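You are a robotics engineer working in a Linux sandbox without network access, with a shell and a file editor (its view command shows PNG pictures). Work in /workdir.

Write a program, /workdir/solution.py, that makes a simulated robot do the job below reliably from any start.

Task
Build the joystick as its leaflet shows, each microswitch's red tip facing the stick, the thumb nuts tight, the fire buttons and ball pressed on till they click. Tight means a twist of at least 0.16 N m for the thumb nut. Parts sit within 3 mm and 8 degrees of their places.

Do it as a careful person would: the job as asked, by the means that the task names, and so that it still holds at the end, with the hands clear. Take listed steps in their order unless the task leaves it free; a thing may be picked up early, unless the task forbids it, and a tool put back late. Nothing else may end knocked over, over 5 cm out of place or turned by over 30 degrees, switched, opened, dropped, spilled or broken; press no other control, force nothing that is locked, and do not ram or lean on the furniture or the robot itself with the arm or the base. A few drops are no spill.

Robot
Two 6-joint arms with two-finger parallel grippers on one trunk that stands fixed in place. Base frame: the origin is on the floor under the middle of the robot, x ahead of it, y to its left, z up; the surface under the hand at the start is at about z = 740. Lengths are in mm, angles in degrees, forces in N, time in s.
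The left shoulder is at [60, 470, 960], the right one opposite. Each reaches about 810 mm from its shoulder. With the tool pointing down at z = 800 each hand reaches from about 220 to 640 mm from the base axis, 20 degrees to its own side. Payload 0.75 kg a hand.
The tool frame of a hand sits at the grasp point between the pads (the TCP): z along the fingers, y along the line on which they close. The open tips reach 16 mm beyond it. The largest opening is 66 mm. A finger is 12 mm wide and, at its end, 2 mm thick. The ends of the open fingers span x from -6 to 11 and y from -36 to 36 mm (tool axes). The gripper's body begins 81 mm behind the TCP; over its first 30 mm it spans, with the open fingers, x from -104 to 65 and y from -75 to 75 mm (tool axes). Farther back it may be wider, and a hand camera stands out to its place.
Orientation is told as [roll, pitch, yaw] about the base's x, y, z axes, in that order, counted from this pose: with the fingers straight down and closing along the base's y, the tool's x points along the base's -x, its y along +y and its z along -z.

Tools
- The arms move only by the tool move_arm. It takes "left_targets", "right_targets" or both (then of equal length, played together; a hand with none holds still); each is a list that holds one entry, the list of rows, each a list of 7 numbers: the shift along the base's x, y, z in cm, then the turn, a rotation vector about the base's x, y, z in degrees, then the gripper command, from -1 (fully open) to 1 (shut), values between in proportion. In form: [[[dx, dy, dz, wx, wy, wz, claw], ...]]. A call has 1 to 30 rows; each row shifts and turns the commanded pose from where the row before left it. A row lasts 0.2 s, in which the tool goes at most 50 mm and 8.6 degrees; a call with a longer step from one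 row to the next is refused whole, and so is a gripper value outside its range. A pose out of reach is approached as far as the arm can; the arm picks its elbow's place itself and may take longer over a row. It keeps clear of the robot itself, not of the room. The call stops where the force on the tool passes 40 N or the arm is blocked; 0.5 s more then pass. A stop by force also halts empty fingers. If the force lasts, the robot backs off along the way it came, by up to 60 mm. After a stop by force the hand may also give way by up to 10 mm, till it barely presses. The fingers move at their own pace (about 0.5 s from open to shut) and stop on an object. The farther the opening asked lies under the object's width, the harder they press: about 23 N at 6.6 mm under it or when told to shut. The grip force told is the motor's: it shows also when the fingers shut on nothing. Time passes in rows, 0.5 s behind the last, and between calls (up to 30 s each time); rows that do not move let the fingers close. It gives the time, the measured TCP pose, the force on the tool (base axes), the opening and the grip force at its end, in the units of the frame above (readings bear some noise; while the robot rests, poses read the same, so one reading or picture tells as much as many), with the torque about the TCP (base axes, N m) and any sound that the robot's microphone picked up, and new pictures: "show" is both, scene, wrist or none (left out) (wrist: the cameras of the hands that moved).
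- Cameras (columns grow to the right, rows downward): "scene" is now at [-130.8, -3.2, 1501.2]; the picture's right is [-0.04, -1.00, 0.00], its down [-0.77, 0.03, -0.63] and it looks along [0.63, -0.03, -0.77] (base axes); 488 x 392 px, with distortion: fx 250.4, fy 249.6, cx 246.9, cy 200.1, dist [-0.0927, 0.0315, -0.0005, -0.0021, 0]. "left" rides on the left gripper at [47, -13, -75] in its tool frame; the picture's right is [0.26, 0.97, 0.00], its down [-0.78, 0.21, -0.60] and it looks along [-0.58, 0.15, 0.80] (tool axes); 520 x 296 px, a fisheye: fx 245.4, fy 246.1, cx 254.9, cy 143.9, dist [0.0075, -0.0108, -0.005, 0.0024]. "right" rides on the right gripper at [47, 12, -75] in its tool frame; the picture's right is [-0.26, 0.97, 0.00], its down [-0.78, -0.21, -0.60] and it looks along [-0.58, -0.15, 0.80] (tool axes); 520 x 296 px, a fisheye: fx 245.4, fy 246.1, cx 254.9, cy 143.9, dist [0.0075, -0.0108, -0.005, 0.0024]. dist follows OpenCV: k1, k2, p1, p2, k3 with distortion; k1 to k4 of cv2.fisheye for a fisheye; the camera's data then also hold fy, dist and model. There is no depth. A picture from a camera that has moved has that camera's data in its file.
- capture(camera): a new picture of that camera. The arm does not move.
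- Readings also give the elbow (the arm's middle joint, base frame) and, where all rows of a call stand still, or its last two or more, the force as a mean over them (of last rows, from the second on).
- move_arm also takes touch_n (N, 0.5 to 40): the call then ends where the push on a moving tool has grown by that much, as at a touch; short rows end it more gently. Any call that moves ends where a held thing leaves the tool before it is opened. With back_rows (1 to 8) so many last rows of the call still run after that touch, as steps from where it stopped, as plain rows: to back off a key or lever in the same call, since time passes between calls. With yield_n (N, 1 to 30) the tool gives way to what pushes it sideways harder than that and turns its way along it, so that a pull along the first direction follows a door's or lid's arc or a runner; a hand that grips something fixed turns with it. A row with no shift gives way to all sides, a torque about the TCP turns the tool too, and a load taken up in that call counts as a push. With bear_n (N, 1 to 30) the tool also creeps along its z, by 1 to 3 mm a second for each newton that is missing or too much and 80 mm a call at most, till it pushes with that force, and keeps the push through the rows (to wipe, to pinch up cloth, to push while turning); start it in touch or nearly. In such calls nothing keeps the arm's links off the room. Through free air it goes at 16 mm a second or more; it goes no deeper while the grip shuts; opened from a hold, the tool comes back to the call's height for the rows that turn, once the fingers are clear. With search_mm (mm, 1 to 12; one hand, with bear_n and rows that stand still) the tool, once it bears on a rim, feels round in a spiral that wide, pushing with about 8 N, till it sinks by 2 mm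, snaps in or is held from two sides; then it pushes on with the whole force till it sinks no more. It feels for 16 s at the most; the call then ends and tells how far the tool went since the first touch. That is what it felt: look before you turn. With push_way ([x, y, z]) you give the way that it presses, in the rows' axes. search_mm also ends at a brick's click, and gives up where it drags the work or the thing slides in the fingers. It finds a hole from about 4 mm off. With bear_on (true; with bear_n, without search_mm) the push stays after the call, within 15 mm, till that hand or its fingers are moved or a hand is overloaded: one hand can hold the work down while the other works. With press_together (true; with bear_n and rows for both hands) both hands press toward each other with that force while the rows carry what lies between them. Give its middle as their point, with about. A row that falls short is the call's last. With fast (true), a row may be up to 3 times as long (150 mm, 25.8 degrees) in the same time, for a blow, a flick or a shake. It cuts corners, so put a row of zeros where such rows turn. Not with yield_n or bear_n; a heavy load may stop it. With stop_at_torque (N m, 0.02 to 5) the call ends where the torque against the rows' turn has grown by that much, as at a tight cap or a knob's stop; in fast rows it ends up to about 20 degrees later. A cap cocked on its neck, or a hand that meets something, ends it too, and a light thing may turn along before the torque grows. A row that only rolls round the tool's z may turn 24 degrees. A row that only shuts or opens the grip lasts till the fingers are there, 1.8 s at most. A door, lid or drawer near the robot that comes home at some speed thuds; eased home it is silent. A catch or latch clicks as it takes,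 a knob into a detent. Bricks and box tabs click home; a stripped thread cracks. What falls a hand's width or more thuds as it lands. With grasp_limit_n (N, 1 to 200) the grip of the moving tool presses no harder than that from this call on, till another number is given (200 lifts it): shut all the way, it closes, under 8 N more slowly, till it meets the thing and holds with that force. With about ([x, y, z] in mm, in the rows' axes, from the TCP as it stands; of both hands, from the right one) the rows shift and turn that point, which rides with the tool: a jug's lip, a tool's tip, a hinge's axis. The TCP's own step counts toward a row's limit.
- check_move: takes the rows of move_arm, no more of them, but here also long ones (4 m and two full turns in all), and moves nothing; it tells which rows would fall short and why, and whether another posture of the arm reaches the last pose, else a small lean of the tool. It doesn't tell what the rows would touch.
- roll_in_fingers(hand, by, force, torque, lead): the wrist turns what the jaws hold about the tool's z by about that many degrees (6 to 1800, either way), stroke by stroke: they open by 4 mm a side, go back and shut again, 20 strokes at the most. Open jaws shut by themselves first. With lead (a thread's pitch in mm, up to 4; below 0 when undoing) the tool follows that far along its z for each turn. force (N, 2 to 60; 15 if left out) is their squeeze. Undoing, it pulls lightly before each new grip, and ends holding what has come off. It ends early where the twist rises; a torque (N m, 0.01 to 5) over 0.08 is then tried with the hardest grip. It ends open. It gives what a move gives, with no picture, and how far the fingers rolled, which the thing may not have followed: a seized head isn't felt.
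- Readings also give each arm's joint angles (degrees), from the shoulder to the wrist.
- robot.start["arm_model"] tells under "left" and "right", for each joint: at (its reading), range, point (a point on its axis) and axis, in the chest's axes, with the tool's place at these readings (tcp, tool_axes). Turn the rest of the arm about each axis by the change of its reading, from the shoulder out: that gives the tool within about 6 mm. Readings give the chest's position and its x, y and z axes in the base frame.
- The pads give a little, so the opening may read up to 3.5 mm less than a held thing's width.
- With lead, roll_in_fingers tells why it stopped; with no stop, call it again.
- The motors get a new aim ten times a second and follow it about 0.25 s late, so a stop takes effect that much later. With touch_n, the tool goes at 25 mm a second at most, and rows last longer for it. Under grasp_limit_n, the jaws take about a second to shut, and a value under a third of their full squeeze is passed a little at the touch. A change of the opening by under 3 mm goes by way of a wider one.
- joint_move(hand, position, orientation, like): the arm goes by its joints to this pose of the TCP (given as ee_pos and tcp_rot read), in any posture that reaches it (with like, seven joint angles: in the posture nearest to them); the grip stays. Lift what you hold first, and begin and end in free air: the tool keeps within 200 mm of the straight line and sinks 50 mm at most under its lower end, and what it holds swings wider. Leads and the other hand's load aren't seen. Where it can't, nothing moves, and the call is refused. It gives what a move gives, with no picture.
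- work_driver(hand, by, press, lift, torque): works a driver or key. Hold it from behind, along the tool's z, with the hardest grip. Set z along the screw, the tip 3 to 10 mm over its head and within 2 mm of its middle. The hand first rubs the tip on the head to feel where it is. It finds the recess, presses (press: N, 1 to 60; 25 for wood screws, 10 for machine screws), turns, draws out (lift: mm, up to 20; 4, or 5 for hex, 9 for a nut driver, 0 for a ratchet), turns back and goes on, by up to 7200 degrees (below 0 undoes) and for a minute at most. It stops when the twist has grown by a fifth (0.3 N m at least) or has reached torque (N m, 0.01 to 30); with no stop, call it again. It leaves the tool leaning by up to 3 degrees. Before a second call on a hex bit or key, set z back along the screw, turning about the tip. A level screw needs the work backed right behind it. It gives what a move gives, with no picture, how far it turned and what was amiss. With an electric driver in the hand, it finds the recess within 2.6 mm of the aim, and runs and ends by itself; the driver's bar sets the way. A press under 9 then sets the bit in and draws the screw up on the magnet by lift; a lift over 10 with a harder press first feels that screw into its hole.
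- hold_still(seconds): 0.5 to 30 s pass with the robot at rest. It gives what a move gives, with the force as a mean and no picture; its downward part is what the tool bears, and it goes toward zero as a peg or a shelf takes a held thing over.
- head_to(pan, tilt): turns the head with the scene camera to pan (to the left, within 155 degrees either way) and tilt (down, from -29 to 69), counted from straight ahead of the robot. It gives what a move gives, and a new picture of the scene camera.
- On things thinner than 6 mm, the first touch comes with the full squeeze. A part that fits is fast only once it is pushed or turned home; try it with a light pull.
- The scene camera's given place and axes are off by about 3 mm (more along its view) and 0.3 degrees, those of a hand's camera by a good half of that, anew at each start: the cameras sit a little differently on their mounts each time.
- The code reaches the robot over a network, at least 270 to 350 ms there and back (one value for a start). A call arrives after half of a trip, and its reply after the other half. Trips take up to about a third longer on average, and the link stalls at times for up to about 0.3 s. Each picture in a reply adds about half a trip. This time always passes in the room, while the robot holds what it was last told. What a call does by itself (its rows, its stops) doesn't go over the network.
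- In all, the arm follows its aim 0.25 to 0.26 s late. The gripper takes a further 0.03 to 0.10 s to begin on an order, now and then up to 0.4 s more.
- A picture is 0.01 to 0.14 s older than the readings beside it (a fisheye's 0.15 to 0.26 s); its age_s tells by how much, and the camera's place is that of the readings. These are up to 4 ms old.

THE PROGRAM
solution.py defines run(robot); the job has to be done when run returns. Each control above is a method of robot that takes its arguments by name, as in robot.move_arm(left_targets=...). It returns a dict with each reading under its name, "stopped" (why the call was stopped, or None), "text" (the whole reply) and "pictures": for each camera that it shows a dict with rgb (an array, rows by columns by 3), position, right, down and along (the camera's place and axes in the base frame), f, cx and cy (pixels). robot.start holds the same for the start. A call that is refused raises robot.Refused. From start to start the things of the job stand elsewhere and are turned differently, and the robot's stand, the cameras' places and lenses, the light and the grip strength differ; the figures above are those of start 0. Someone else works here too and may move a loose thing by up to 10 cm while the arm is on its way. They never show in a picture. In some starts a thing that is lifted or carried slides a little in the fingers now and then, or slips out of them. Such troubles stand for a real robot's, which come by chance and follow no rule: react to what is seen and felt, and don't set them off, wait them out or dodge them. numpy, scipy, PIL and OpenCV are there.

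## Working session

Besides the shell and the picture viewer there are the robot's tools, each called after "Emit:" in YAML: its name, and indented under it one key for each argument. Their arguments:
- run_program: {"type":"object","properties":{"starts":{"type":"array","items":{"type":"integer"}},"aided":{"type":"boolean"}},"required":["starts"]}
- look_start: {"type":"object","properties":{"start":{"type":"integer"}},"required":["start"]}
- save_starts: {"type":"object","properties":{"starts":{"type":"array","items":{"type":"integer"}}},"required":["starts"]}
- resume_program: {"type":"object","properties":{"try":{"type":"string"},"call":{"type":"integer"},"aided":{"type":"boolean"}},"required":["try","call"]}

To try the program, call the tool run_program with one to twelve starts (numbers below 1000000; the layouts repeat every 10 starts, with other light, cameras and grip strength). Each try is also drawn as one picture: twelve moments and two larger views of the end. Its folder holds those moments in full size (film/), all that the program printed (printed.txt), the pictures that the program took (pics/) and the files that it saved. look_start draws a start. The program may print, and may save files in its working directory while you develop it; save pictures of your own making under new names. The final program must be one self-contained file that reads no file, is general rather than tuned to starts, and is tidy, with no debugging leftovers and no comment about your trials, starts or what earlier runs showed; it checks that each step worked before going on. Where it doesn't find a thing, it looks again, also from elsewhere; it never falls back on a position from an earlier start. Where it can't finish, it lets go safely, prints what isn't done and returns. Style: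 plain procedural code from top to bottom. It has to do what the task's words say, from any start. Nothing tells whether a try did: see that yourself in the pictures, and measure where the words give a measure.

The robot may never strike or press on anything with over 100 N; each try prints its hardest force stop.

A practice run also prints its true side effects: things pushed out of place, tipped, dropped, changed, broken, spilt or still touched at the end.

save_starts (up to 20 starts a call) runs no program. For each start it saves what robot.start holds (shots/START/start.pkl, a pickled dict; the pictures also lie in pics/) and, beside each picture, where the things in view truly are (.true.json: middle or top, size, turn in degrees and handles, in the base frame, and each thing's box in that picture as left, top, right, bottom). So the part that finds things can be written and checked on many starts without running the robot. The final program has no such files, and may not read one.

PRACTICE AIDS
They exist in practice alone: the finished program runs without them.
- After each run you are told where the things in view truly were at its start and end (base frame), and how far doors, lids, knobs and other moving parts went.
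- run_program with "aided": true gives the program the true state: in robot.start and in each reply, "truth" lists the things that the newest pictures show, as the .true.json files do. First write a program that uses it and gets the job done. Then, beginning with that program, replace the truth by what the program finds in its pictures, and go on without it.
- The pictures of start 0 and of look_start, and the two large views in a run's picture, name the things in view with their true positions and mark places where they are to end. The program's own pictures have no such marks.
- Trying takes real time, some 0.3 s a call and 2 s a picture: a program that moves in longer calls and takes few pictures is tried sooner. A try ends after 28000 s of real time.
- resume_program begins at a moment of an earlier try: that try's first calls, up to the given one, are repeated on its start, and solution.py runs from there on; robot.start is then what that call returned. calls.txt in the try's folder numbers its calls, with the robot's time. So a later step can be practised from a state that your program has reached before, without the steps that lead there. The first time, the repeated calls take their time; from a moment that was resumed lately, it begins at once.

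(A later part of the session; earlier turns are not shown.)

```bash
cd /workdir && cat src/c_edge.py src/d_things.py
```

```text
# ------------------------------------------------------------------------- cameras and edge fitting

TABLE_COLOUR = (135, 155, 168)
BLACK, DARK, GREY, CREAM = (52, 50, 52), (15, 15, 15), (85, 82, 83), (205, 195, 175)
STEEL, SHINY, PLATE, BRASS = (170, 170, 170), (141, 140, 139), (125, 122, 128), (150, 140, 90)
RED, ORANGE, YELLOW, WOOD, BLUE = (200, 50, 45), (225, 110, 45), (220, 180, 35), (175, 135, 80), (50, 90, 160)


def project(pic, points):
    """Pixels of points in the base frame."""
    x, y, z = np.moveaxis(apply(inv(pic["pose"]), points), -1, 0)
    k = pic["dist"]
    if pic["model"] == "fisheye":
        r = np.hypot(x, y) + 1e-9
        t = np.minimum(np.arctan2(r, z), 1.5)
        s = t * (1 + k[0] * t**2 + k[1] * t**4 + k[2] * t**6 + k[3] * t**8) / r
        u, v = s * x, s * y
    else:
        x, y = x / np.maximum(z, 1), y / np.maximum(z, 1)
        r2 = x * x + y * y
        s = 1 + k[0] * r2 + k[1] * r2**2 + k[4] * r2**3
        u = s * x + 2 * k[2] * x * y + k[3] * (r2 + 2 * x * x)
        v = s * y + k[2] * (r2 + 2 * y * y) + 2 * k[3] * x * y
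    return np.stack([pic["f"] * u + pic["cx"], pic["fy"] * v + pic["cy"]], -1)


def rays(pic, pixels):
    """Directions, in the base frame, of the rays through pixels."""
    K = np.array([[pic["f"], 0, pic["cx"]], [0, pic["fy"], pic["cy"]], [0, 0, 1]])
    undistort = cv2.fisheye.undistortPoints if pic["model"] == "fisheye" else cv2.undistortPoints
    plane = undistort(np.array(pixels, float).reshape(-1, 1, 2), K, np.array(pic["dist"], float)).reshape(-1, 2)
    return unit(np.c_[plane, np.ones(len(plane))]) @ pic["pose"][:3, :3].T


def sample(image, pixels):
    pixels = pixels.astype(np.float32)
    return cv2.remap(image, pixels[..., 0], pixels[..., 1], cv2.INTER_LINEAR)


def block(x, y, half_x, half_y, z0, z1, colour, hole=None, corner=0.5, weight=1.0):
    return dict(form="block", at=np.array([x, y]), half=np.array([half_x, half_y]), z=(z0, z1),
                colour=colour, hole=hole, corner=corner, weight=weight)


def rod(x, y, radius, z0, z1, colour, hole=None, weight=1.0):
    return dict(form="rod", at=np.array([x, y]), half=radius, z=(z0, z1), colour=colour, hole=hole, weight=weight)


def globe(radius, top, colour):
    return dict(rod(0, 0, radius, 0, top, colour), form="globe", middle=np.array([0, 0, top - radius]))


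def crossing(offset, way, radius):
    """Where rays enter and leave a circle or a sphere about the origin."""
    a, b = (way * way).sum(1) + 1e-12, way @ offset
    disc = b * b - a * (offset @ offset - radius * radius)
    root = np.sqrt(np.maximum(disc, 0))
    return np.where(disc > 0, (-b - root) / a, np.inf), np.where(disc > 0, (-b + root) / a, -np.inf)


def side_span(solid, half, eye, way):
    """Where rays enter and leave a solid, its top and bottom left aside."""
    if solid["form"] == "globe":
        return crossing(eye - solid["middle"], way, half)
    offset = eye[:2] - solid["at"]
    if solid["form"] == "rod":
        return crossing(offset, way[:, :2], half)
    t0, t1 = (-np.array(half) - offset) / way[:, :2], (np.array(half) - offset) / way[:, :2]
    return np.minimum(t0, t1).max(1), np.maximum(t0, t1).min(1)


def cast(pic, bodies, pixels):
    """Range and rough colour that a list of (solids, pose) would show at pixels."""
    ways = rays(pic, pixels)
    depth, colour = np.full(len(ways), np.inf), np.tile(np.array(TABLE_COLOUR, float), (len(ways), 1))
    for solids, T in bodies:
        eye, way = apply(inv(T), pic["pose"][:3, 3]), ways @ T[:3, :3] + 1e-12
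        for s in solids:
            za, zb = (s["z"][0] - eye[2]) / way[:, 2], (s["z"][1] - eye[2]) / way[:, 2]
            face = np.minimum(za, zb)
            t0, t1 = side_span(s, s["half"], eye, way)
            t0, t1 = np.maximum(t0, face), np.minimum(t1, np.maximum(za, zb))
            if s["hole"] is not None:
                h0, h1 = side_span(s, s["hole"], eye, way)
                t0 = np.where((h0 < t0) & (t0 < h1), h1, t0)
            hit = (t0 < t1) & (t0 > 0) & (t0 < depth)
            depth[hit] = t0[hit]
            colour[hit] = np.where(t0[hit] == face[hit], 1.0, 0.8 if s["form"] == "globe" else 0.5)[:, None] * s["colour"]
    return depth, colour


def segment(a, b, step):
    a, b = np.array(a, float), np.array(b, float)
    count = max(1, int(norm(b - a) / step))
    return a + (b - a) * ((np.arange(count) + 0.5) / count)[:, None], np.tile(unit(b - a), (count, 1))


def circle(middle, radius, step, u=(1, 0, 0), v=(0, 1, 0)):
    a = np.linspace(0, 2 * np.pi, max(8, int(6.3 * radius / step)), endpoint=False)[:, None]
    return middle + radius * (np.cos(a) * u + np.sin(a) * v), np.cos(a) * v - np.sin(a) * u


def edges_of(solid, eye, step):
    """Runs of points and directions along the edges of a solid, as seen from eye."""
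    (x, y), (z0, z1), size = solid["at"], solid["z"], solid["half"]
    if solid["form"] == "globe":
        to_eye = eye - solid["middle"]
        part, u = (size / norm(to_eye)) ** 2, unit(np.cross(to_eye, (1, 0.3, 0)))
        return [circle(solid["middle"] + part * to_eye, size * np.sqrt(1 - part), step, u, unit(np.cross(to_eye, u)))]
    runs = []
    for half in [size] if solid["hole"] is None else [size, solid["hole"]]:
        for z in (z1, z0) if z1 - z0 > 1.5 else (z1,):
            if solid["form"] == "rod":
                runs.append(circle((x, y, z), half, step))
                continue
            (hx, hy), c = half, solid["corner"]
            for k in (-1, 1):
                runs.append(segment((x - hx + c, y + k * hy, z), (x + hx - c, y + k * hy, z), step))
                runs.append(segment((x + k * hx, y - hy + c, z), (x + k * hx, y + hy - c, z), step))
    if solid["form"] == "rod":
        dx, dy = eye[:2] - (x, y)
        angles = np.arctan2(dy, dx) + np.arccos(min(1.0, size / (np.hypot(dx, dy) + 1e-9))) * np.array([-1, 1])
        sides = size * np.c_[np.cos(angles), np.sin(angles)]
    else:
        sides = size * np.array([(1, 1), (1, -1), (-1, 1), (-1, -1)]) if solid["corner"] < 1 else []
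    if z1 - z0 >= 3:
        runs += [segment((x + dx, y + dy, z0 + 0.7), (x + dx, y + dy, z1 - 0.7), step) for dx, dy in sides]
    return runs


def normals(pic, points, ways):
    return unit(project(pic, points + 0.1 * ways) - project(pic, points))[:, ::-1] * (1, -1)


def visible_edges(pic, solids, T, others, step):
    """Edge points that a picture should show, with their weight, normal and expected change of colour."""
    eye = pic["pose"][:3, 3]
    runs = [(p, d, np.full(len(p), s["weight"])) for s in solids if s["weight"] for p, d in edges_of(s, apply(inv(T), eye), step)]
    points, ways, weight = (np.concatenate(column) for column in zip(*runs))
    keep = sample(pic["free"], project(pic, apply(T, points))[None])[0] == 255
    if keep.sum() < 8:
        return None
    points, ways, weight, X = points[keep], ways[keep], weight[keep], apply(T, points[keep])
    uv, across = project(pic, X), normals(pic, X, ways @ T[:3, :3].T)
    depth, colour = cast(pic, [(solids, T), *others], np.vstack([uv + k * across for k in (-0.2, 0.2, -1.6, 1.6)]))
    depth, colour = depth.reshape(4, -1), colour.reshape(4, -1, 3)
    change, away = colour[1] - colour[0], np.linalg.norm(X - eye, axis=1)
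    contrast = np.linalg.norm(change, axis=1)
    grazing = (ways[:, 2] != 0) * 3.0
    seen = (np.abs(depth[:2] - away).min(0) < 0.012 * away + grazing) & (contrast > 25)
    crowded = np.linalg.norm(colour[3] - colour[2] - change, axis=1) > 0.35 * contrast
    shiny = (colour[:2] == SHINY).all(2).any(0) & (colour[:2].mean(2).min(0) > 75)
    if seen.sum() < 8:
        return None
    return points[seen], (weight * np.where(crowded, 0.25, 1.0))[seen], across[seen], unit(change[seen]), shiny[seen]


def find_edges(pic, uv, across, change, shiny, reach):
    """How far along its normal each expected edge truly lies (pixels), and how strong it is."""
    s = np.arange(-reach - 1, reach + 1.01, 0.5)
    profile = sample(pic["smooth"], uv[:, None] + across[:, None] * s[None, :, None])
    slope = np.einsum("nsc,nc->ns", profile[:, 2:] - profile[:, :-2], change)
    slope = np.where(shiny[:, None], np.abs(slope), slope)
    peak = (slope[:, 1:-1] >= slope[:, :-2]) & (slope[:, 1:-1] >= slope[:, 2:])
    score = peak * np.sqrt(np.maximum(slope[:, 1:-1], 0)) * np.exp(-0.5 * (s[2:-2] / (0.8 * reach)) ** 2)
    i, n = score.argmax(1) + 1, np.arange(len(uv))
    a, b, c = slope[n, i - 1], slope[n, i], slope[n, i + 1]
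    return s[i + 1] + 0.25 * np.clip((a - c) / np.minimum(a - 2 * b + c, -1e-6), -1, 1), np.where(score.max(1) > 0, b, 0)


def fit(pic, solids, guess, doubt, reaches=(8, 5, 3, 2, 2), others=(), pivot=(0, 0, 0)):
    """Refine a pose by the edges in a picture. Doubt is how far the guess may be off, in its own axes about the pivot.

    Gives the pose, the share of the expected edges that were found, and the information that they carry."""
    T, hinge = guess, frame(pivot)
    step = max(1.0, max(np.max(s["half"]) for s in solids) / 40)
    for reach in reaches:
        edges = visible_edges(pic, solids, T, others, step)
        if edges is None:
            return guess, 0.0, np.zeros((6, 6))
        points, weight, across, change, shiny = edges
        uv = project(pic, apply(T, points))
        shift, strength = find_edges(pic, uv, across, change, shiny, reach)
        nudged = [apply(T @ hinge @ frame(e[:3], e[3:]), points - pivot) for e in 0.05 * np.eye(6)]
        J = ((project(pic, np.array(nudged)) - uv) * across).sum(2).T / 0.05
        off, stiff, x = six(inv(guess @ hinge) @ T @ hinge), np.diag(1 / np.square(doubt)), np.zeros(6)
        trust = weight * np.clip((strength - 3) / 12, 0, 1) / max(0.6, 0.2 * reach) ** 2
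        for scale in np.geomspace(reach, max(0.6, 0.18 * reach), 6):
            weighted = J.T * trust / (1 + ((shift - J @ x) / scale) ** 2) ** 2
            x = np.linalg.solve(weighted @ J + stiff, weighted @ shift - stiff @ off)
        T = T @ hinge @ frame(x[:3], x[3:]) @ inv(hinge)
    return T, (weight * (strength > 5) * (np.abs(shift - J @ x) < 0.9)).sum() / weight.sum(), weighted @ J


# ---------------------------------------------------------------------------- the joystick's parts

STICK = -18.0   # the stick's place along the case, whose x axis points to the buttons' end
GATE_HEIGHT = 18.0   # the gate plate lies this high on the rest, which is described in the plate's frame
SHAFT_ON_REST = flat(0, 40, -10)


def case_solids():
    solids = [block(0, 0, 92, 55, 0, 37, BLACK, hole=(89.1, 52.1), corner=7), block(0, 0, 87, 50, 4.5, 5.5, SHINY, corner=3),
              block(0, 0, 89.2, 52.2, 1, 2, (26, 25, 26), weight=0), rod(STICK, 0, 13.25, 5.5, 10.2, CREAM, hole=10.6)]
    for quarter in range(4):
        (x, y, _), *pins = apply(flat(STICK, 0, 0, 90 * quarter), [(21.15, 6, 0), (15.5, -5, 0), (25.5, 17, 0)])
        solids.append(block(x, y, *np.roll((7.25, 14), quarter), 5.5, 17.1, CREAM))
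        solids += [rod(x, y, 1.1, 17.1, 22.5, STEEL, weight=0.5) for x, y, _ in pins]
    for end in (-1, 1):
        solids += [rod(STICK + 46 * end, 0, 4.35, 5.5, 28, CREAM), rod(STICK + 46 * end, 0, 2.1, 28, 35.8, STEEL, weight=0.5),
                   rod(79 * end, 0, 5.1, 5.5, 37.2, BLACK), rod(79 * end, 0, 2.5, 37.2, 49.5, STEEL, weight=0.5)]
    return solids


SOLIDS = dict(
    case=case_solids(),
    bush=[rod(0, 0, 9.7, 1.1, 11.6, BLUE, hole=4.55)],
    switch=[block(0, 0, 8, 13.9, 0, 10.05, GREY, corner=1.2), rod(-5, -11, 1.45, 9.1, 10.12, DARK), rod(5, 11, 1.45, 9.1, 10.12, DARK),
            block(-5.2, -6, 1.8, 1.8, 9.1, 10.12, RED), block(-9, -6, 1, 2.2, 3, 7, RED),
            block(-3.5, 18, 0.8, 4, 4.7, 5.3, BRASS, weight=0.3), block(3.5, 18, 0.8, 4, 4.7, 5.3, BRASS, weight=0.3)],
    shaft=[rod(0, 0, 4.1, 0, 11, SHINY, weight=0.3), rod(0, 0, 9, 11, 18, CREAM), rod(0, 0, 4.1, 18, 68, SHINY), rod(0, 0, 3.2, 68, 80, SHINY)],
    gate=[block(0, 0, 54.1, 15.1, 0, 6, YELLOW, hole=(6.6, 6.6), corner=3), rod(-46, 0, 2.75, 5, 6.02, DARK), rod(46, 0, 2.75, 5, 6.02, DARK)],
    rest=[block(0, 20, 62, 40, -18, -10, WOOD), rod(0, 40, 9, -10, 0.5, WOOD, weight=0),
          block(-35, 0, 4, 17, -10, 0, WOOD, weight=0), block(35, 0, 4, 17, -10, 0, WOOD, weight=0)],
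    cover=[block(0, 0, 92, 55, 0, 3.5, PLATE, corner=7), rod(STICK, 0, 21.8, 3.5, 13.5, BLACK, hole=8.9),
           rod(-79, 0, 3.3, 2.5, 3.52, DARK, weight=0.3), rod(79, 0, 3.3, 2.5, 3.52, DARK, weight=0.3),
           rod(44, -27, 17, 2.5, 3.52, BLACK, hole=12.2), rod(44, 27, 17, 2.5, 3.52, BLACK, hole=12.2)],
    nut=[rod(0, 0, 6, 0, 3.8, BRASS, weight=0), rod(0, 0, 12.2, 3.8, 15, BRASS, hole=2.7)],
    button=[rod(0, 0, 11.2, 0, 17.5, ORANGE), rod(0, 0, 14.45, 17.5, 21.7, ORANGE), rod(0, 0, 10.75, 21.7, 29.1, ORANGE)],
    washer=[rod(0, 0, 18, 0, 2, CREAM, hole=4.9), rod(0, 0, 8.9, 2, 11, CREAM, hole=4.9)],
    ball=[globe(16.9, 32, RED)],
)
ROUND = ("bush", "shaft", "nut", "button", "washer", "ball")

# The leaflet's steps. Turns are those that a part may have on its seat. Heights count from the seat: the part comes
# in at clear, meets what guides it at entry, and is let go at release.
ANY_TURN = range(0, 360, 15)
STEPS = dict(
    bush=dict(seats=[flat(STICK, 0, 5.5, 38)], turns=range(0, 360, 90), clear=22, entry=4.7, release=1.5),
    switch=dict(seats=[flat(STICK, 0, 0, 90 * k) @ flat(20.5, 6, 17.1) for k in range(4)], turns=(0,), clear=20, entry=5.2, release=0),
    shaft=dict(seats=[flat(STICK, 0, 6)], turns=ANY_TURN, clear=30, entry=11.5, release=0),
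    gate=dict(seats=[flat(STICK, 0, 28)], turns=(0, 180), clear=66, entry=7.8, release=1.5),
    cover=dict(seats=[flat(0, 0, 37)], turns=(0,), clear=57, entry=13.5, release=0),
    nut=dict(seats=[flat(-79, 0, 40.5), flat(79, 0, 40.5)], turns=ANY_TURN, clear=22, entry=10, release=0),
    button=dict(seats=[flat(44, -27, 23), flat(44, 27, 23)], turns=ANY_TURN, clear=30, entry=17.5, release=0),
    washer=dict(seats=[flat(STICK, 0, 50.5)], turns=ANY_TURN, clear=47, entry=35, release=0),
    ball=dict(seats=[flat(STICK, 0, 73.5)], turns=ANY_TURN, clear=24, entry=12, release=0),
)


def moved(solids, T):
    """Solids as seen from a frame in which they stand at T, a pose turned by quarters."""
    out = [dict(s, at=apply(T, (*s["at"], 0))[:2], z=tuple(np.add(s["z"], T[2, 3]))) for s in solids]
    for s in out:
        if s["form"] == "block" and abs(T[0, 0]) < 0.5:
            s["half"] = s["half"][::-1]
        if s["form"] == "globe":
            s["middle"] = apply(T, s["middle"])
    return out


def hull_points(solids):
    """Points all over the outside of solids."""
    points = []
    for s in solids:
        for z in np.linspace(*s["z"], 7 if s["form"] == "globe" else 2 + int(np.ptp(s["z"]) / 20)):
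            if s["form"] == "block":
                points += [(*(s["at"] + s["half"] * (u, v)), z) for u in np.linspace(-1, 1, 2 + int(s["half"][0] / 8))
                           for v in np.linspace(-1, 1, 2 + int(s["half"][1] / 8))]
            else:
                radius = s["half"] if s["form"] == "rod" else np.sqrt(max(1, s["half"] ** 2 - (z - s["middle"][2]) ** 2))
                points += list(circle((*s["at"], z), radius, 5)[0])
    return np.array(points)


HULL = {kind: hull_points(solids) for kind, solids in SOLIDS.items()}


def distance(solids, points):
    """Roughly how far points lie outside of solids."""
    x, y, z = np.moveaxis(points, -1, 0)
    nearest = np.full(x.shape, np.inf)
    for s in solids:
        dx, dy = np.abs(x - s["at"][0]), np.abs(y - s["at"][1])
        if s["form"] == "block":
            side = np.maximum(dx - s["half"][0], dy - s["half"][1])
            hole = -np.inf if s["hole"] is None else np.minimum(s["hole"][0] - dx, s["hole"][1] - dy)
        else:
            side = np.hypot(dx, dy) - s["half"]
            hole = -np.inf if s["hole"] is None else s["hole"] - s["half"] - side
        nearest = np.minimum(nearest, np.maximum(np.maximum(side, hole), np.maximum(s["z"][0] - z, z - s["z"][1])))
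    return nearest
```

```bash
cd /workdir && cat src/e_sight.py src/f_room.py
```

```text
# --------------------------------------------------------------------------------- finding things

# A finger's outline in the tool frame, y counted from its inner face: back edge, tip, far edge.
FINGER_EDGES = [((14.5, 15.5, -15.5), (8.6, 3.1, 13.9)), ((7.6, 0, 15.85), (0.8, -0.1, 15.65)), ((-2.2, 0.15, 13.4), (-19.3, 4.9, -34.4))]


def finger_points(width, side):
    """Points on the outside of a finger's blade, of its knuckle and of its root."""
    blade = [(x, y, 16 - d) for d in (0, 4, 9, 16, 25, 35, 45, 55, 68)
             for x, y in ((9.5 + 0.2 * d, 0), (8.1 + 0.2 * d, 2 + 0.43 * d), (-1.1 - 0.27 * d, 0), (-1.1 - 0.3 * d, 2 + 0.3 * d))]
    knuckle = [(x, y, z) for x, z in ((17, -36), (25, -41), (28.5, -50), (27, -60), (10, -60)) for y in (1, 14, 28)]
    root = [(x, y, z) for x, z in ((27, -56), (28, -75), (5, -75), (-20, -60)) for y in (0, 14, 33)]
    return [(np.array(piece, float) + (0, width / 2, 0)) * (1, side, 1) for piece in (blade, knuckle, root)]


def develop(camera):
    """The newest picture of a camera, with its true pose and a mask of what the fingers leave free."""
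    pic = dict(now["reply"]["pictures"][camera])
    u, _, v = np.linalg.svd(np.array([pic["right"], pic["down"], pic["along"]], float).T)
    pic["pose"] = frame(pic["position"])
    pic["pose"][:3, :3] = u @ v
    pic["smooth"] = cv2.GaussianBlur(pic["rgb"].astype(np.float32), (0, 0), 0.6)
    free = np.full(pic["rgb"].shape[:2], 255, np.uint8)
    if camera in HANDS:
        mount = arms[camera].setdefault("mount", inv(read_pose(camera)) @ pic["pose"])
        pic["pose"], pic["width"], pic["joints"] = tool(camera) @ mount, opening(camera), read_joints(camera)
        rows, columns = np.indices(free.shape)
        free[np.hypot(columns - pic["cx"], rows - pic["cy"]) > 250] = 0
        for piece in finger_points(pic["width"], -1) + finger_points(pic["width"], 1):
            cv2.fillConvexPoly(free, cv2.convexHull(project(pic, apply(tool(camera), piece)).round().astype(np.int32)), 0)
    pic["free"] = cv2.erode(free, np.ones((5, 5), np.uint8), borderValue=0)
    return pic


def snap(hand):
    """Let the hand come to rest and take a picture with its camera."""
    call("move_arm", **{hand + "_targets": [[[0, 0, 0, 0, 0, 0, arms[hand]["claw"]]]]}, show="wrist")
    return develop(hand)


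def fit_mount(hand, pics):
    """Correct the camera's place on the hand by where the fingers' edges show."""
    points, ways = (np.concatenate(column) for column in zip(*[segment(a, b, 2.0) for a, b in FINGER_EDGES]))
    shift = np.zeros(3)
    for reach in (14, 10, 6, 3, 2, 2):
        rows = []
        for pic in pics:
            T = pic["pose"] @ inv(arms[hand]["mount"])
            for side in (-1, 1):
                X = apply(T, (points + (0, pic["width"] / 2, 0)) * (1, side, 1) - shift)
                uv, across = project(pic, X), normals(pic, X, ways * (-side, -1, -side) @ T[:3, :3].T)
                off, strength = find_edges(pic, uv, across, np.full(X.shape, 0.577), np.zeros(len(X), bool), reach)
                J = np.array([((project(pic, X - 0.05 * axis) - uv) * across).sum(1) / 0.05 for axis in T[:3, :3].T]).T
                rows.append(np.c_[J, off][(strength > 25) & (uv[:, 1] < 290)])
        rows = np.vstack(rows)
        shift += least_squares(lambda x: np.r_[rows[:, :3] @ x - rows[:, 3], 0.3 * (shift + x)], np.zeros(3),
                               loss="cauchy", f_scale=max(0.5, reach / 5)).x
    arms[hand]["mount"] = frame(shift) @ arms[hand]["mount"]


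def top_view(pic, corner, size, cell):
    """A picture laid flat on the table, with masks of what differs from the bare table in brightness, redness or blueness."""
    X, Y = np.indices(np.round(np.array(size) / cell).astype(int)) * cell + np.reshape(corner, (2, 1, 1))
    uv = project(pic, np.stack([X, Y, np.full(X.shape, TABLE + 6)], -1))
    seen = sample(pic["free"], uv) == 255
    if seen.sum() < 100:
        raise Trouble("the place is out of sight")
    r, g, b = np.moveaxis(np.log(sample(pic["smooth"], uv) + 10), -1, 0)
    tone = np.stack([(r + g + b) / 3, r - g, b - g], -1)
    tone -= np.median(tone[seen & (b - r >= np.percentile((b - r)[seen], 60))], 0)
    box = (int(60 / cell) | 1,) * 2
    for limit in (0.3, 0.2):
        bare = (seen & (np.hypot(tone[..., 1], tone[..., 2]) < 0.045) & (np.abs(tone[..., 0]) < limit)).astype(np.float32)
        tone -= cv2.blur(cv2.blur(tone * bare[..., None], box), box) / (cv2.blur(cv2.blur(bare, box), box)[..., None] + 0.02)
    light, red, blue = np.moveaxis(cv2.GaussianBlur(tone, (0, 0), 1.2 / cell), -1, 0)
    masks = dict(any=np.hypot(np.hypot(red, blue) / 0.065, light / np.where(light > 0, 0.2, 0.5)) > 1,
                 dark=(light < -0.45) & (np.hypot(red, blue) < 0.25), vivid=np.hypot(red, blue) > 0.22, yellow=blue + red < -0.5)
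    return dict(corner=np.array(corner), cell=cell, seen=seen, tone=tone, masks={name: m & seen for name, m in masks.items()})


def blobs_in(view):
    """The patches of a top view, each with its place, direction and looks."""
    blobs = []
    for mask in view["masks"].values():
        contours, nesting = cv2.findContours(mask.astype(np.uint8), cv2.RETR_CCOMP, cv2.CHAIN_APPROX_NONE)
        for i, contour in enumerate(contours):
            if nesting[0, i, 3] >= 0 or not 100 < cv2.contourArea(contour) * view["cell"] ** 2 < 50000:
                continue
            tone = view["tone"][cv2.drawContours(np.zeros(mask.shape, np.uint8), [contour], 0, 1, -1) > 0]
            strength = np.linalg.norm(tone * (0.5, 1, 1), axis=1)
            at, sides, angle = cv2.minAreaRect((contour[:, 0, ::-1] * view["cell"] + view["corner"]).astype(np.float32))
            looks = np.r_[np.log(np.sort(sides)[::-1] + view["cell"]), np.median(tone[strength >= np.median(strength)], 0)]
            blobs.append(dict(at=np.array(at), yaw=angle + 90 * (sides[1] > sides[0]), looks=looks))
    return blobs


# Length, width, brightness, redness and blueness of each thing in a top view, and how much they vary.
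LOOKS = dict(
    case=((198, 124, -0.9, 0.08, -0.04), (0.07, 0.1, 0.25, 0.08, 0.08)),
    cover=((186, 112, -0.25, 0.09, -0.03), (0.07, 0.09, 0.2, 0.06, 0.06)),
    gate=((110, 34, -0.15, 0.28, -1.15), (0.12, 0.3, 0.4, 0.15, 0.25)),
    bush=((28, 24, -0.62, -0.24, 0.33), (0.25, 0.25, 0.3, 0.1, 0.11)),
    switch=((35, 22, -0.58, 0.08, -0.02), (0.15, 0.18, 0.18, 0.05, 0.05)),
    nut=((34, 29, -0.2, 0.16, -0.31), (0.2, 0.15, 0.3, 0.06, 0.09)),
    button=((52, 38, -0.35, 0.62, -0.5), (0.25, 0.2, 0.3, 0.13, 0.16)),
    washer=((39, 38, 0.13, 0.12, -0.11), (0.11, 0.11, 0.13, 0.05, 0.06)),
    ball=((50, 43, -0.62, 1.15, -0.07), (0.2, 0.15, 0.25, 0.25, 0.12)),
)


def unlikeness(kind, blob):
    usual, spread = LOOKS[kind]
    return float(np.square((blob["looks"] - np.r_[np.log(usual[:2]), usual[2:]]) / spread).sum())


def slide(pic, solids, guess, radius, others):
    """Shift a guess sideways to where its edges match the picture best. Gives the match and the pose."""
    size = max(np.max(s["half"]) for s in solids)
    edges = visible_edges(pic, solids, guess, others, max(1.5, size / 16))
    if edges is None:
        return -1.0, guess
    points, weight, across, change, shiny = edges
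    middle, eye = apply(guess, points.mean(0)), pic["pose"][:3, 3]
    reach = radius * pic["f"] / norm(middle - eye)
    shifts = np.mgrid[-reach:reach:1.5, -reach:reach:1.5].reshape(2, -1).T
    shifts = shifts[np.linalg.norm(shifts, axis=1) < reach]
    uv = project(pic, apply(guess, points))[:, None] + shifts
    soft = cv2.GaussianBlur(pic["smooth"], (0, 0), 0.8 if size < 30 else 1.4)
    slope = np.einsum("nsc,nc->ns", sample(soft, uv + across[:, None]) - sample(soft, uv - across[:, None]), change)
    votes = np.tanh(np.where(shiny[:, None], np.abs(slope) / 2, slope) / 25) * (sample(pic["free"], uv) == 255)
    match = weight @ votes / (weight.sum() + 10) - 0.08 * (np.linalg.norm(shifts, axis=1) / reach) ** 2
    way = rays(pic, project(pic, middle) + shifts[match.argmax()])[0]
    return match.max(), frame(eye + way * (middle[2] - eye[2]) / way[2] - middle) @ guess


def locate(pic, kind, guesses, radius, doubt, others=()):
    """Like fit, for a thing that lies within a radius of one of several guesses."""
    ranked = sorted((slide(pic, SOLIDS[kind], T, radius, others) for T in guesses), key=lambda found: -found[0])
    return max((fit(pic, SOLIDS[kind], T, doubt, (7, 5, 3, 2, 2), others) for _, T in ranked[:3]), key=lambda found: found[1])


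# ------------------------------------------------------------------------- the table and moving over it

AREA = ((215.0, -620.0), (520.0, 1240.0))   # corner and size of the part of the table that is searched
KEEP_OUT = [block(40, 0, 145, 700, TABLE, 828, DARK), block(840, 0, 100, 900, TABLE, 1100, DARK)]   # the robot's stand, the leaflets
LOW_THINGS, TALL_THINGS = 34.0, 90.0
known = {}       # poses of the case and of the parts rest
built = []       # kinds and seats of the parts that are in the case
sightings = []   # views of the large things, for calibrating the joints


def is_built(kind):
    return any(kind == other for other, _ in built)


def bodies(without=None):
    """Solids and poses of everything whose place is known."""
    things = []
    if "case" in known and without != "case":
        things += [("case", known["case"])] + [(kind, known["case"] @ seat) for kind, seat in built]
    if "rest" in known:
        on_rest = [("gate", known["rest"]), ("shaft", known["rest"] @ SHAFT_ON_REST)]
        things += [("rest", known["rest"])] + [(kind, T) for kind, T in on_rest if kind != without and not now[kind + " taken"]]
    return [(SOLIDS[kind], T) for kind, T in things]


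def silhouette(pic, view, points):
    """The cells of a top view that a thing with these outer points covers."""
    eye = pic["pose"][:3, 3]
    shadow = eye[:2] + (points[:, :2] - eye[:2]) * (TABLE + 6 - eye[2]) / (points[:, 2:] - eye[2])
    outline = cv2.convexHull(((shadow - view["corner"]) / view["cell"])[:, ::-1].round().astype(np.int32))
    return cv2.fillConvexPoly(np.zeros(view["seen"].shape, np.uint8), outline, 1)


def map_room():
    now["room"] = np.minimum(cv2.distanceTransform((~now["clutter"]).astype(np.uint8), cv2.DIST_L2, 5), 500) * now["view"]["cell"]


def explain(points, margin=10):
    """Take a thing off the map of the clutter."""
    size = 2 * int(margin / now["view"]["cell"]) + 1
    now["clutter"] &= cv2.dilate(silhouette(now["scene"], now["view"], points), np.ones((size, size), np.uint8)) == 0
    map_room()


def room_at(points, without=None):
    """How far points are from everything but the table top."""
    view = now["view"]
    cells = np.clip(((points[..., :2] - view["corner"]) / view["cell"]).round().astype(int), 0, np.array(view["seen"].shape) - 1)
    top = TABLE + (LOW_THINGS if len(known) == 2 else TALL_THINGS)
    room = np.minimum(np.maximum(now["room"][cells[..., 0], cells[..., 1]], points[..., 2] - top), distance(KEEP_OUT, points))
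    for solids, T in bodies(without):
        near = (np.abs(points - T[:3, 3]) < 150).all(-1)
        room[near] = np.minimum(room[near], distance(solids, apply(inv(T), points[near])))
    return room


def hand_points(width):
    """Points all over a hand whose fingers are that far apart: first those of the blades, then those of the bulky rest."""
    blade = [(x, y, 16 - d) for d in (0, 2, 4, 7, 10, 14, 19, 25, 32, 39, 46)
             for x in np.linspace(-1.1 - 0.3 * d, 9 + 0.2 * d, 5 if d < 20 else 4) for y in (0, 2 + 0.43 * d)]
    blades = np.vstack([(np.array(blade) + (0, width / 2, 0)) * (1, side, 1) for side in (-1, 1)])
    rail = [(x, y, z) for x, z in ((-36, -81), (0, -78), (34, -81), (34, -115), (-36, -115)) for y in np.linspace(-77, 77, 9)]
    cameras = [(x, y, z) for x, z in ((40, -62), (66, -70), (66, -100), (-60, -98), (-82, -98), (-108, -98), (-118, -140))
               for y in (-30, -10, 10, 30)]
    return blades, np.vstack([*finger_points(width, -1)[1:], *finger_points(width, 1)[1:], rail, cameras])


def spread(poses, points):
    return np.einsum("...ij,nj->...ni", poses[..., :3, :3], points) + poses[..., None, :3, 3]


def posture_cost(hand, q):
    """What speaks against a posture: a stretched elbow, a straight wrist, a joint near its limit."""
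    cost = (np.maximum(45 - q[..., 2], 0) / 12) ** 2 + (np.maximum(30 - q[..., 4], 0) / 9) ** 2
    cost += np.maximum(np.abs(q[..., 3]) - 60, 0) / 40 + np.maximum(np.abs(q[..., 5]) - 150, 0) / 15
    return np.where(slack(hand, q) > 4, cost, np.inf)


def pose_costs(hand, poses, width, wanted, least, without=None, extra=0.0):
    """The cost of each tool pose, by posture and by the room that the fingers have; the bulky parts need more."""
    cost = posture_cost(hand, solve(hand, poses)) + extra
    cost[cost > np.sort(cost, axis=None)[:700][-1]] = np.inf
    usable = np.isfinite(cost)
    blades, bulk = (spread(poses[usable], points) for points in hand_points(width))
    room = room_at(blades, without).min(-1, initial=np.inf)
    bulk_room = np.minimum(room_at(bulk, without), bulk[..., 2] - TABLE).min(-1, initial=np.inf)
    cost[usable] += np.where((room < least) | (bulk_room < 3), np.inf,
                             3 * np.maximum((wanted - room) / (wanted - least), 0) ** 2 + (np.maximum(14 - bulk_room, 0) / 6) ** 2)
    return cost


def lifted(hand, q, height):
    """Joint angles for the same pose higher up, and nearer to the shoulder if need be."""
    T = raised(forward(hand, q), height)
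    for _ in range(40):
        if solve(hand, T)[2] > min(q[2], 35) - 3:
            break
        T[:2, 3] += 3 * unit(arms[hand]["shoulder"] - T[:3, 3])[:2]
    return solve(hand, T)


def travel(hand, goal, margin=18.0):
    """Go to true joint angles, rising over what is in the way."""
    start, held = joints(hand), arms[hand]["held"]
    points = np.vstack([*hand_points(opening(hand)), *([apply(held["pose"], HULL[held["kind"]])] if held else [])])
    lowest = [spread(forward(hand, q), points)[:, 2].min() for q in (start, goal)]
    for level in np.arange(TABLE + 45, TABLE + 260, 15):
        ups = [[lifted(hand, q, h) for h in np.linspace(0, max(level - low, 0), 2 + int(max(level - low, 0) / 30))]
               for q, low in zip((start, goal), lowest)]
        X = spread(forward(hand, np.linspace(ups[0][-1], ups[1][-1], 30)), points)
        if np.minimum(room_at(X, held and held["kind"]), X[..., 2] - TABLE - 15).min() > margin:
            break
    path = ups[0][1:] + ups[1][::-1]
    if not step_to(hand, path, pace=0.6 if held else 1.0):
        raise Trouble(f"the {hand} arm was stopped on its way")


def parking(hand):
    return solve(hand, flat(270, 490 * arms[hand]["side"], 930) @ FINGERS_DOWN)


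def park(hand):
    if np.abs(joints(hand) - parking(hand)).max() > 9:
        travel(hand, parking(hand))


def read_table():
    """Map the table by the newest picture of the head camera."""
    now["scene"] = develop("scene")
    now["view"] = view = top_view(now["scene"], *AREA, 2.0)
    now["blobs"], now["clutter"] = blobs_in(view), view["masks"]["any"].copy()
    map_room()
    for kind, T in list(known.items()):
        if view["masks"]["any"][silhouette(now["scene"], view, apply(T, HULL[kind])) > 0].mean() < 0.65:
            del known[kind]
    for solids, T in bodies() + [(KEEP_OUT[:1], np.eye(4))]:
        explain(apply(T, hull_points(solids)))


def survey():
    """Take both hands out of the view and map the table."""
    for hand in HANDS:
        park(hand)
    call("capture", camera="scene")
    read_table()


def look_at(hand, point, far=1.0, heading=None):
    """Put the hand's camera where it sees a point steeply from above, between the fingers, and take a picture."""
    out = unit((np.array(point) - arms[hand]["shoulder"]) * (1, 1, 0))
    poses = np.array([frame(point, lean * np.cross(out, UP)) @ flat(0, 0, 0, yaw) @ FINGERS_DOWN @ frame(-far * np.array(spot))
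                      for lean in (0, 12, 24, 36) for yaw in range(0, 360, 15) for spot in ((-35, 0, 95), (-85, 0, 100))])
    sight = unit(point - (poses @ arms[hand]["mount"])[:, :3, 3])
    cost = pose_costs(hand, poses, 66, 45, 20) + (np.degrees(np.arccos(-sight[:, 2])) / 25) ** 2
    cost += np.abs(solve(hand, poses) - joints(hand)).max(1) / 120
    if heading is not None:
        cost += np.abs(wrap(np.degrees(np.arctan2(-poses[:, 1, 0], -poses[:, 0, 0])) - heading)) / 10
    if not np.isfinite(cost.min()):
        raise Trouble("a place cannot be looked at")
    arms[hand]["claw"] = arms[hand]["claw"] if arms[hand]["held"] else -1.0
    travel(hand, solve(hand, poses[cost.argmin()]))
    return snap(hand)


def calibrate():
    """Find the joints' offsets that make all sightings of a thing agree, with the thing level at its height."""
    marks = list(dict.fromkeys(s["mark"] for s in sightings))

    def seen_at(s, offsets):
        return forward(s["hand"], s["joints"] + offsets[HANDS.index(s["hand"])]) @ arms[s["hand"]]["mount"] @ s["seen"]

    def misfit(x):
        offsets, places = x[:12].reshape(2, 6), x[12:].reshape(-1, 3)
        rows = [x[:12] / np.tile([1.5, 2, 2, 2, 2, 4], 2)]
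        for s in sightings:
            px, py, yaw = places[marks.index(s["mark"])]
            rows.append(s["weights"] @ six(inv(seen_at(s, offsets)) @ flat(px, py, s["height"], yaw)))
        return np.concatenate(rows)

    offsets = [arms[hand]["offset"] for hand in HANDS]
    first = [seen_at(next(s for s in sightings if s["mark"] == mark), offsets) for mark in marks]
    x = least_squares(misfit, np.concatenate(offsets + [(*T[:2, 3], yaw_of(T)) for T in first]), loss="soft_l1", f_scale=2, max_nfev=30).x
    for hand, offset in zip(HANDS, x[:12].reshape(2, 6)):
        arms[hand]["offset"] = offset
    return seen_at(sightings[-1], x[:12].reshape(2, 6))


def add_sighting(hand, pic, T, information, mark, height=TABLE):
    """Calibrate with one more view of a thing, and give its pose as it then appears."""
    scatter = np.linalg.inv(information / 9 + 1e-3 * np.eye(6)) + np.diag(np.square([0.7, 0.7, 0.7, 0.15, 0.15, 0.15]))
    sightings.append(dict(hand=hand, joints=pic["joints"], seen=inv(pic["pose"]) @ T, mark=mark, height=height,
                          weights=np.linalg.cholesky(np.linalg.inv(scatter)).T))
    return calibrate()
```

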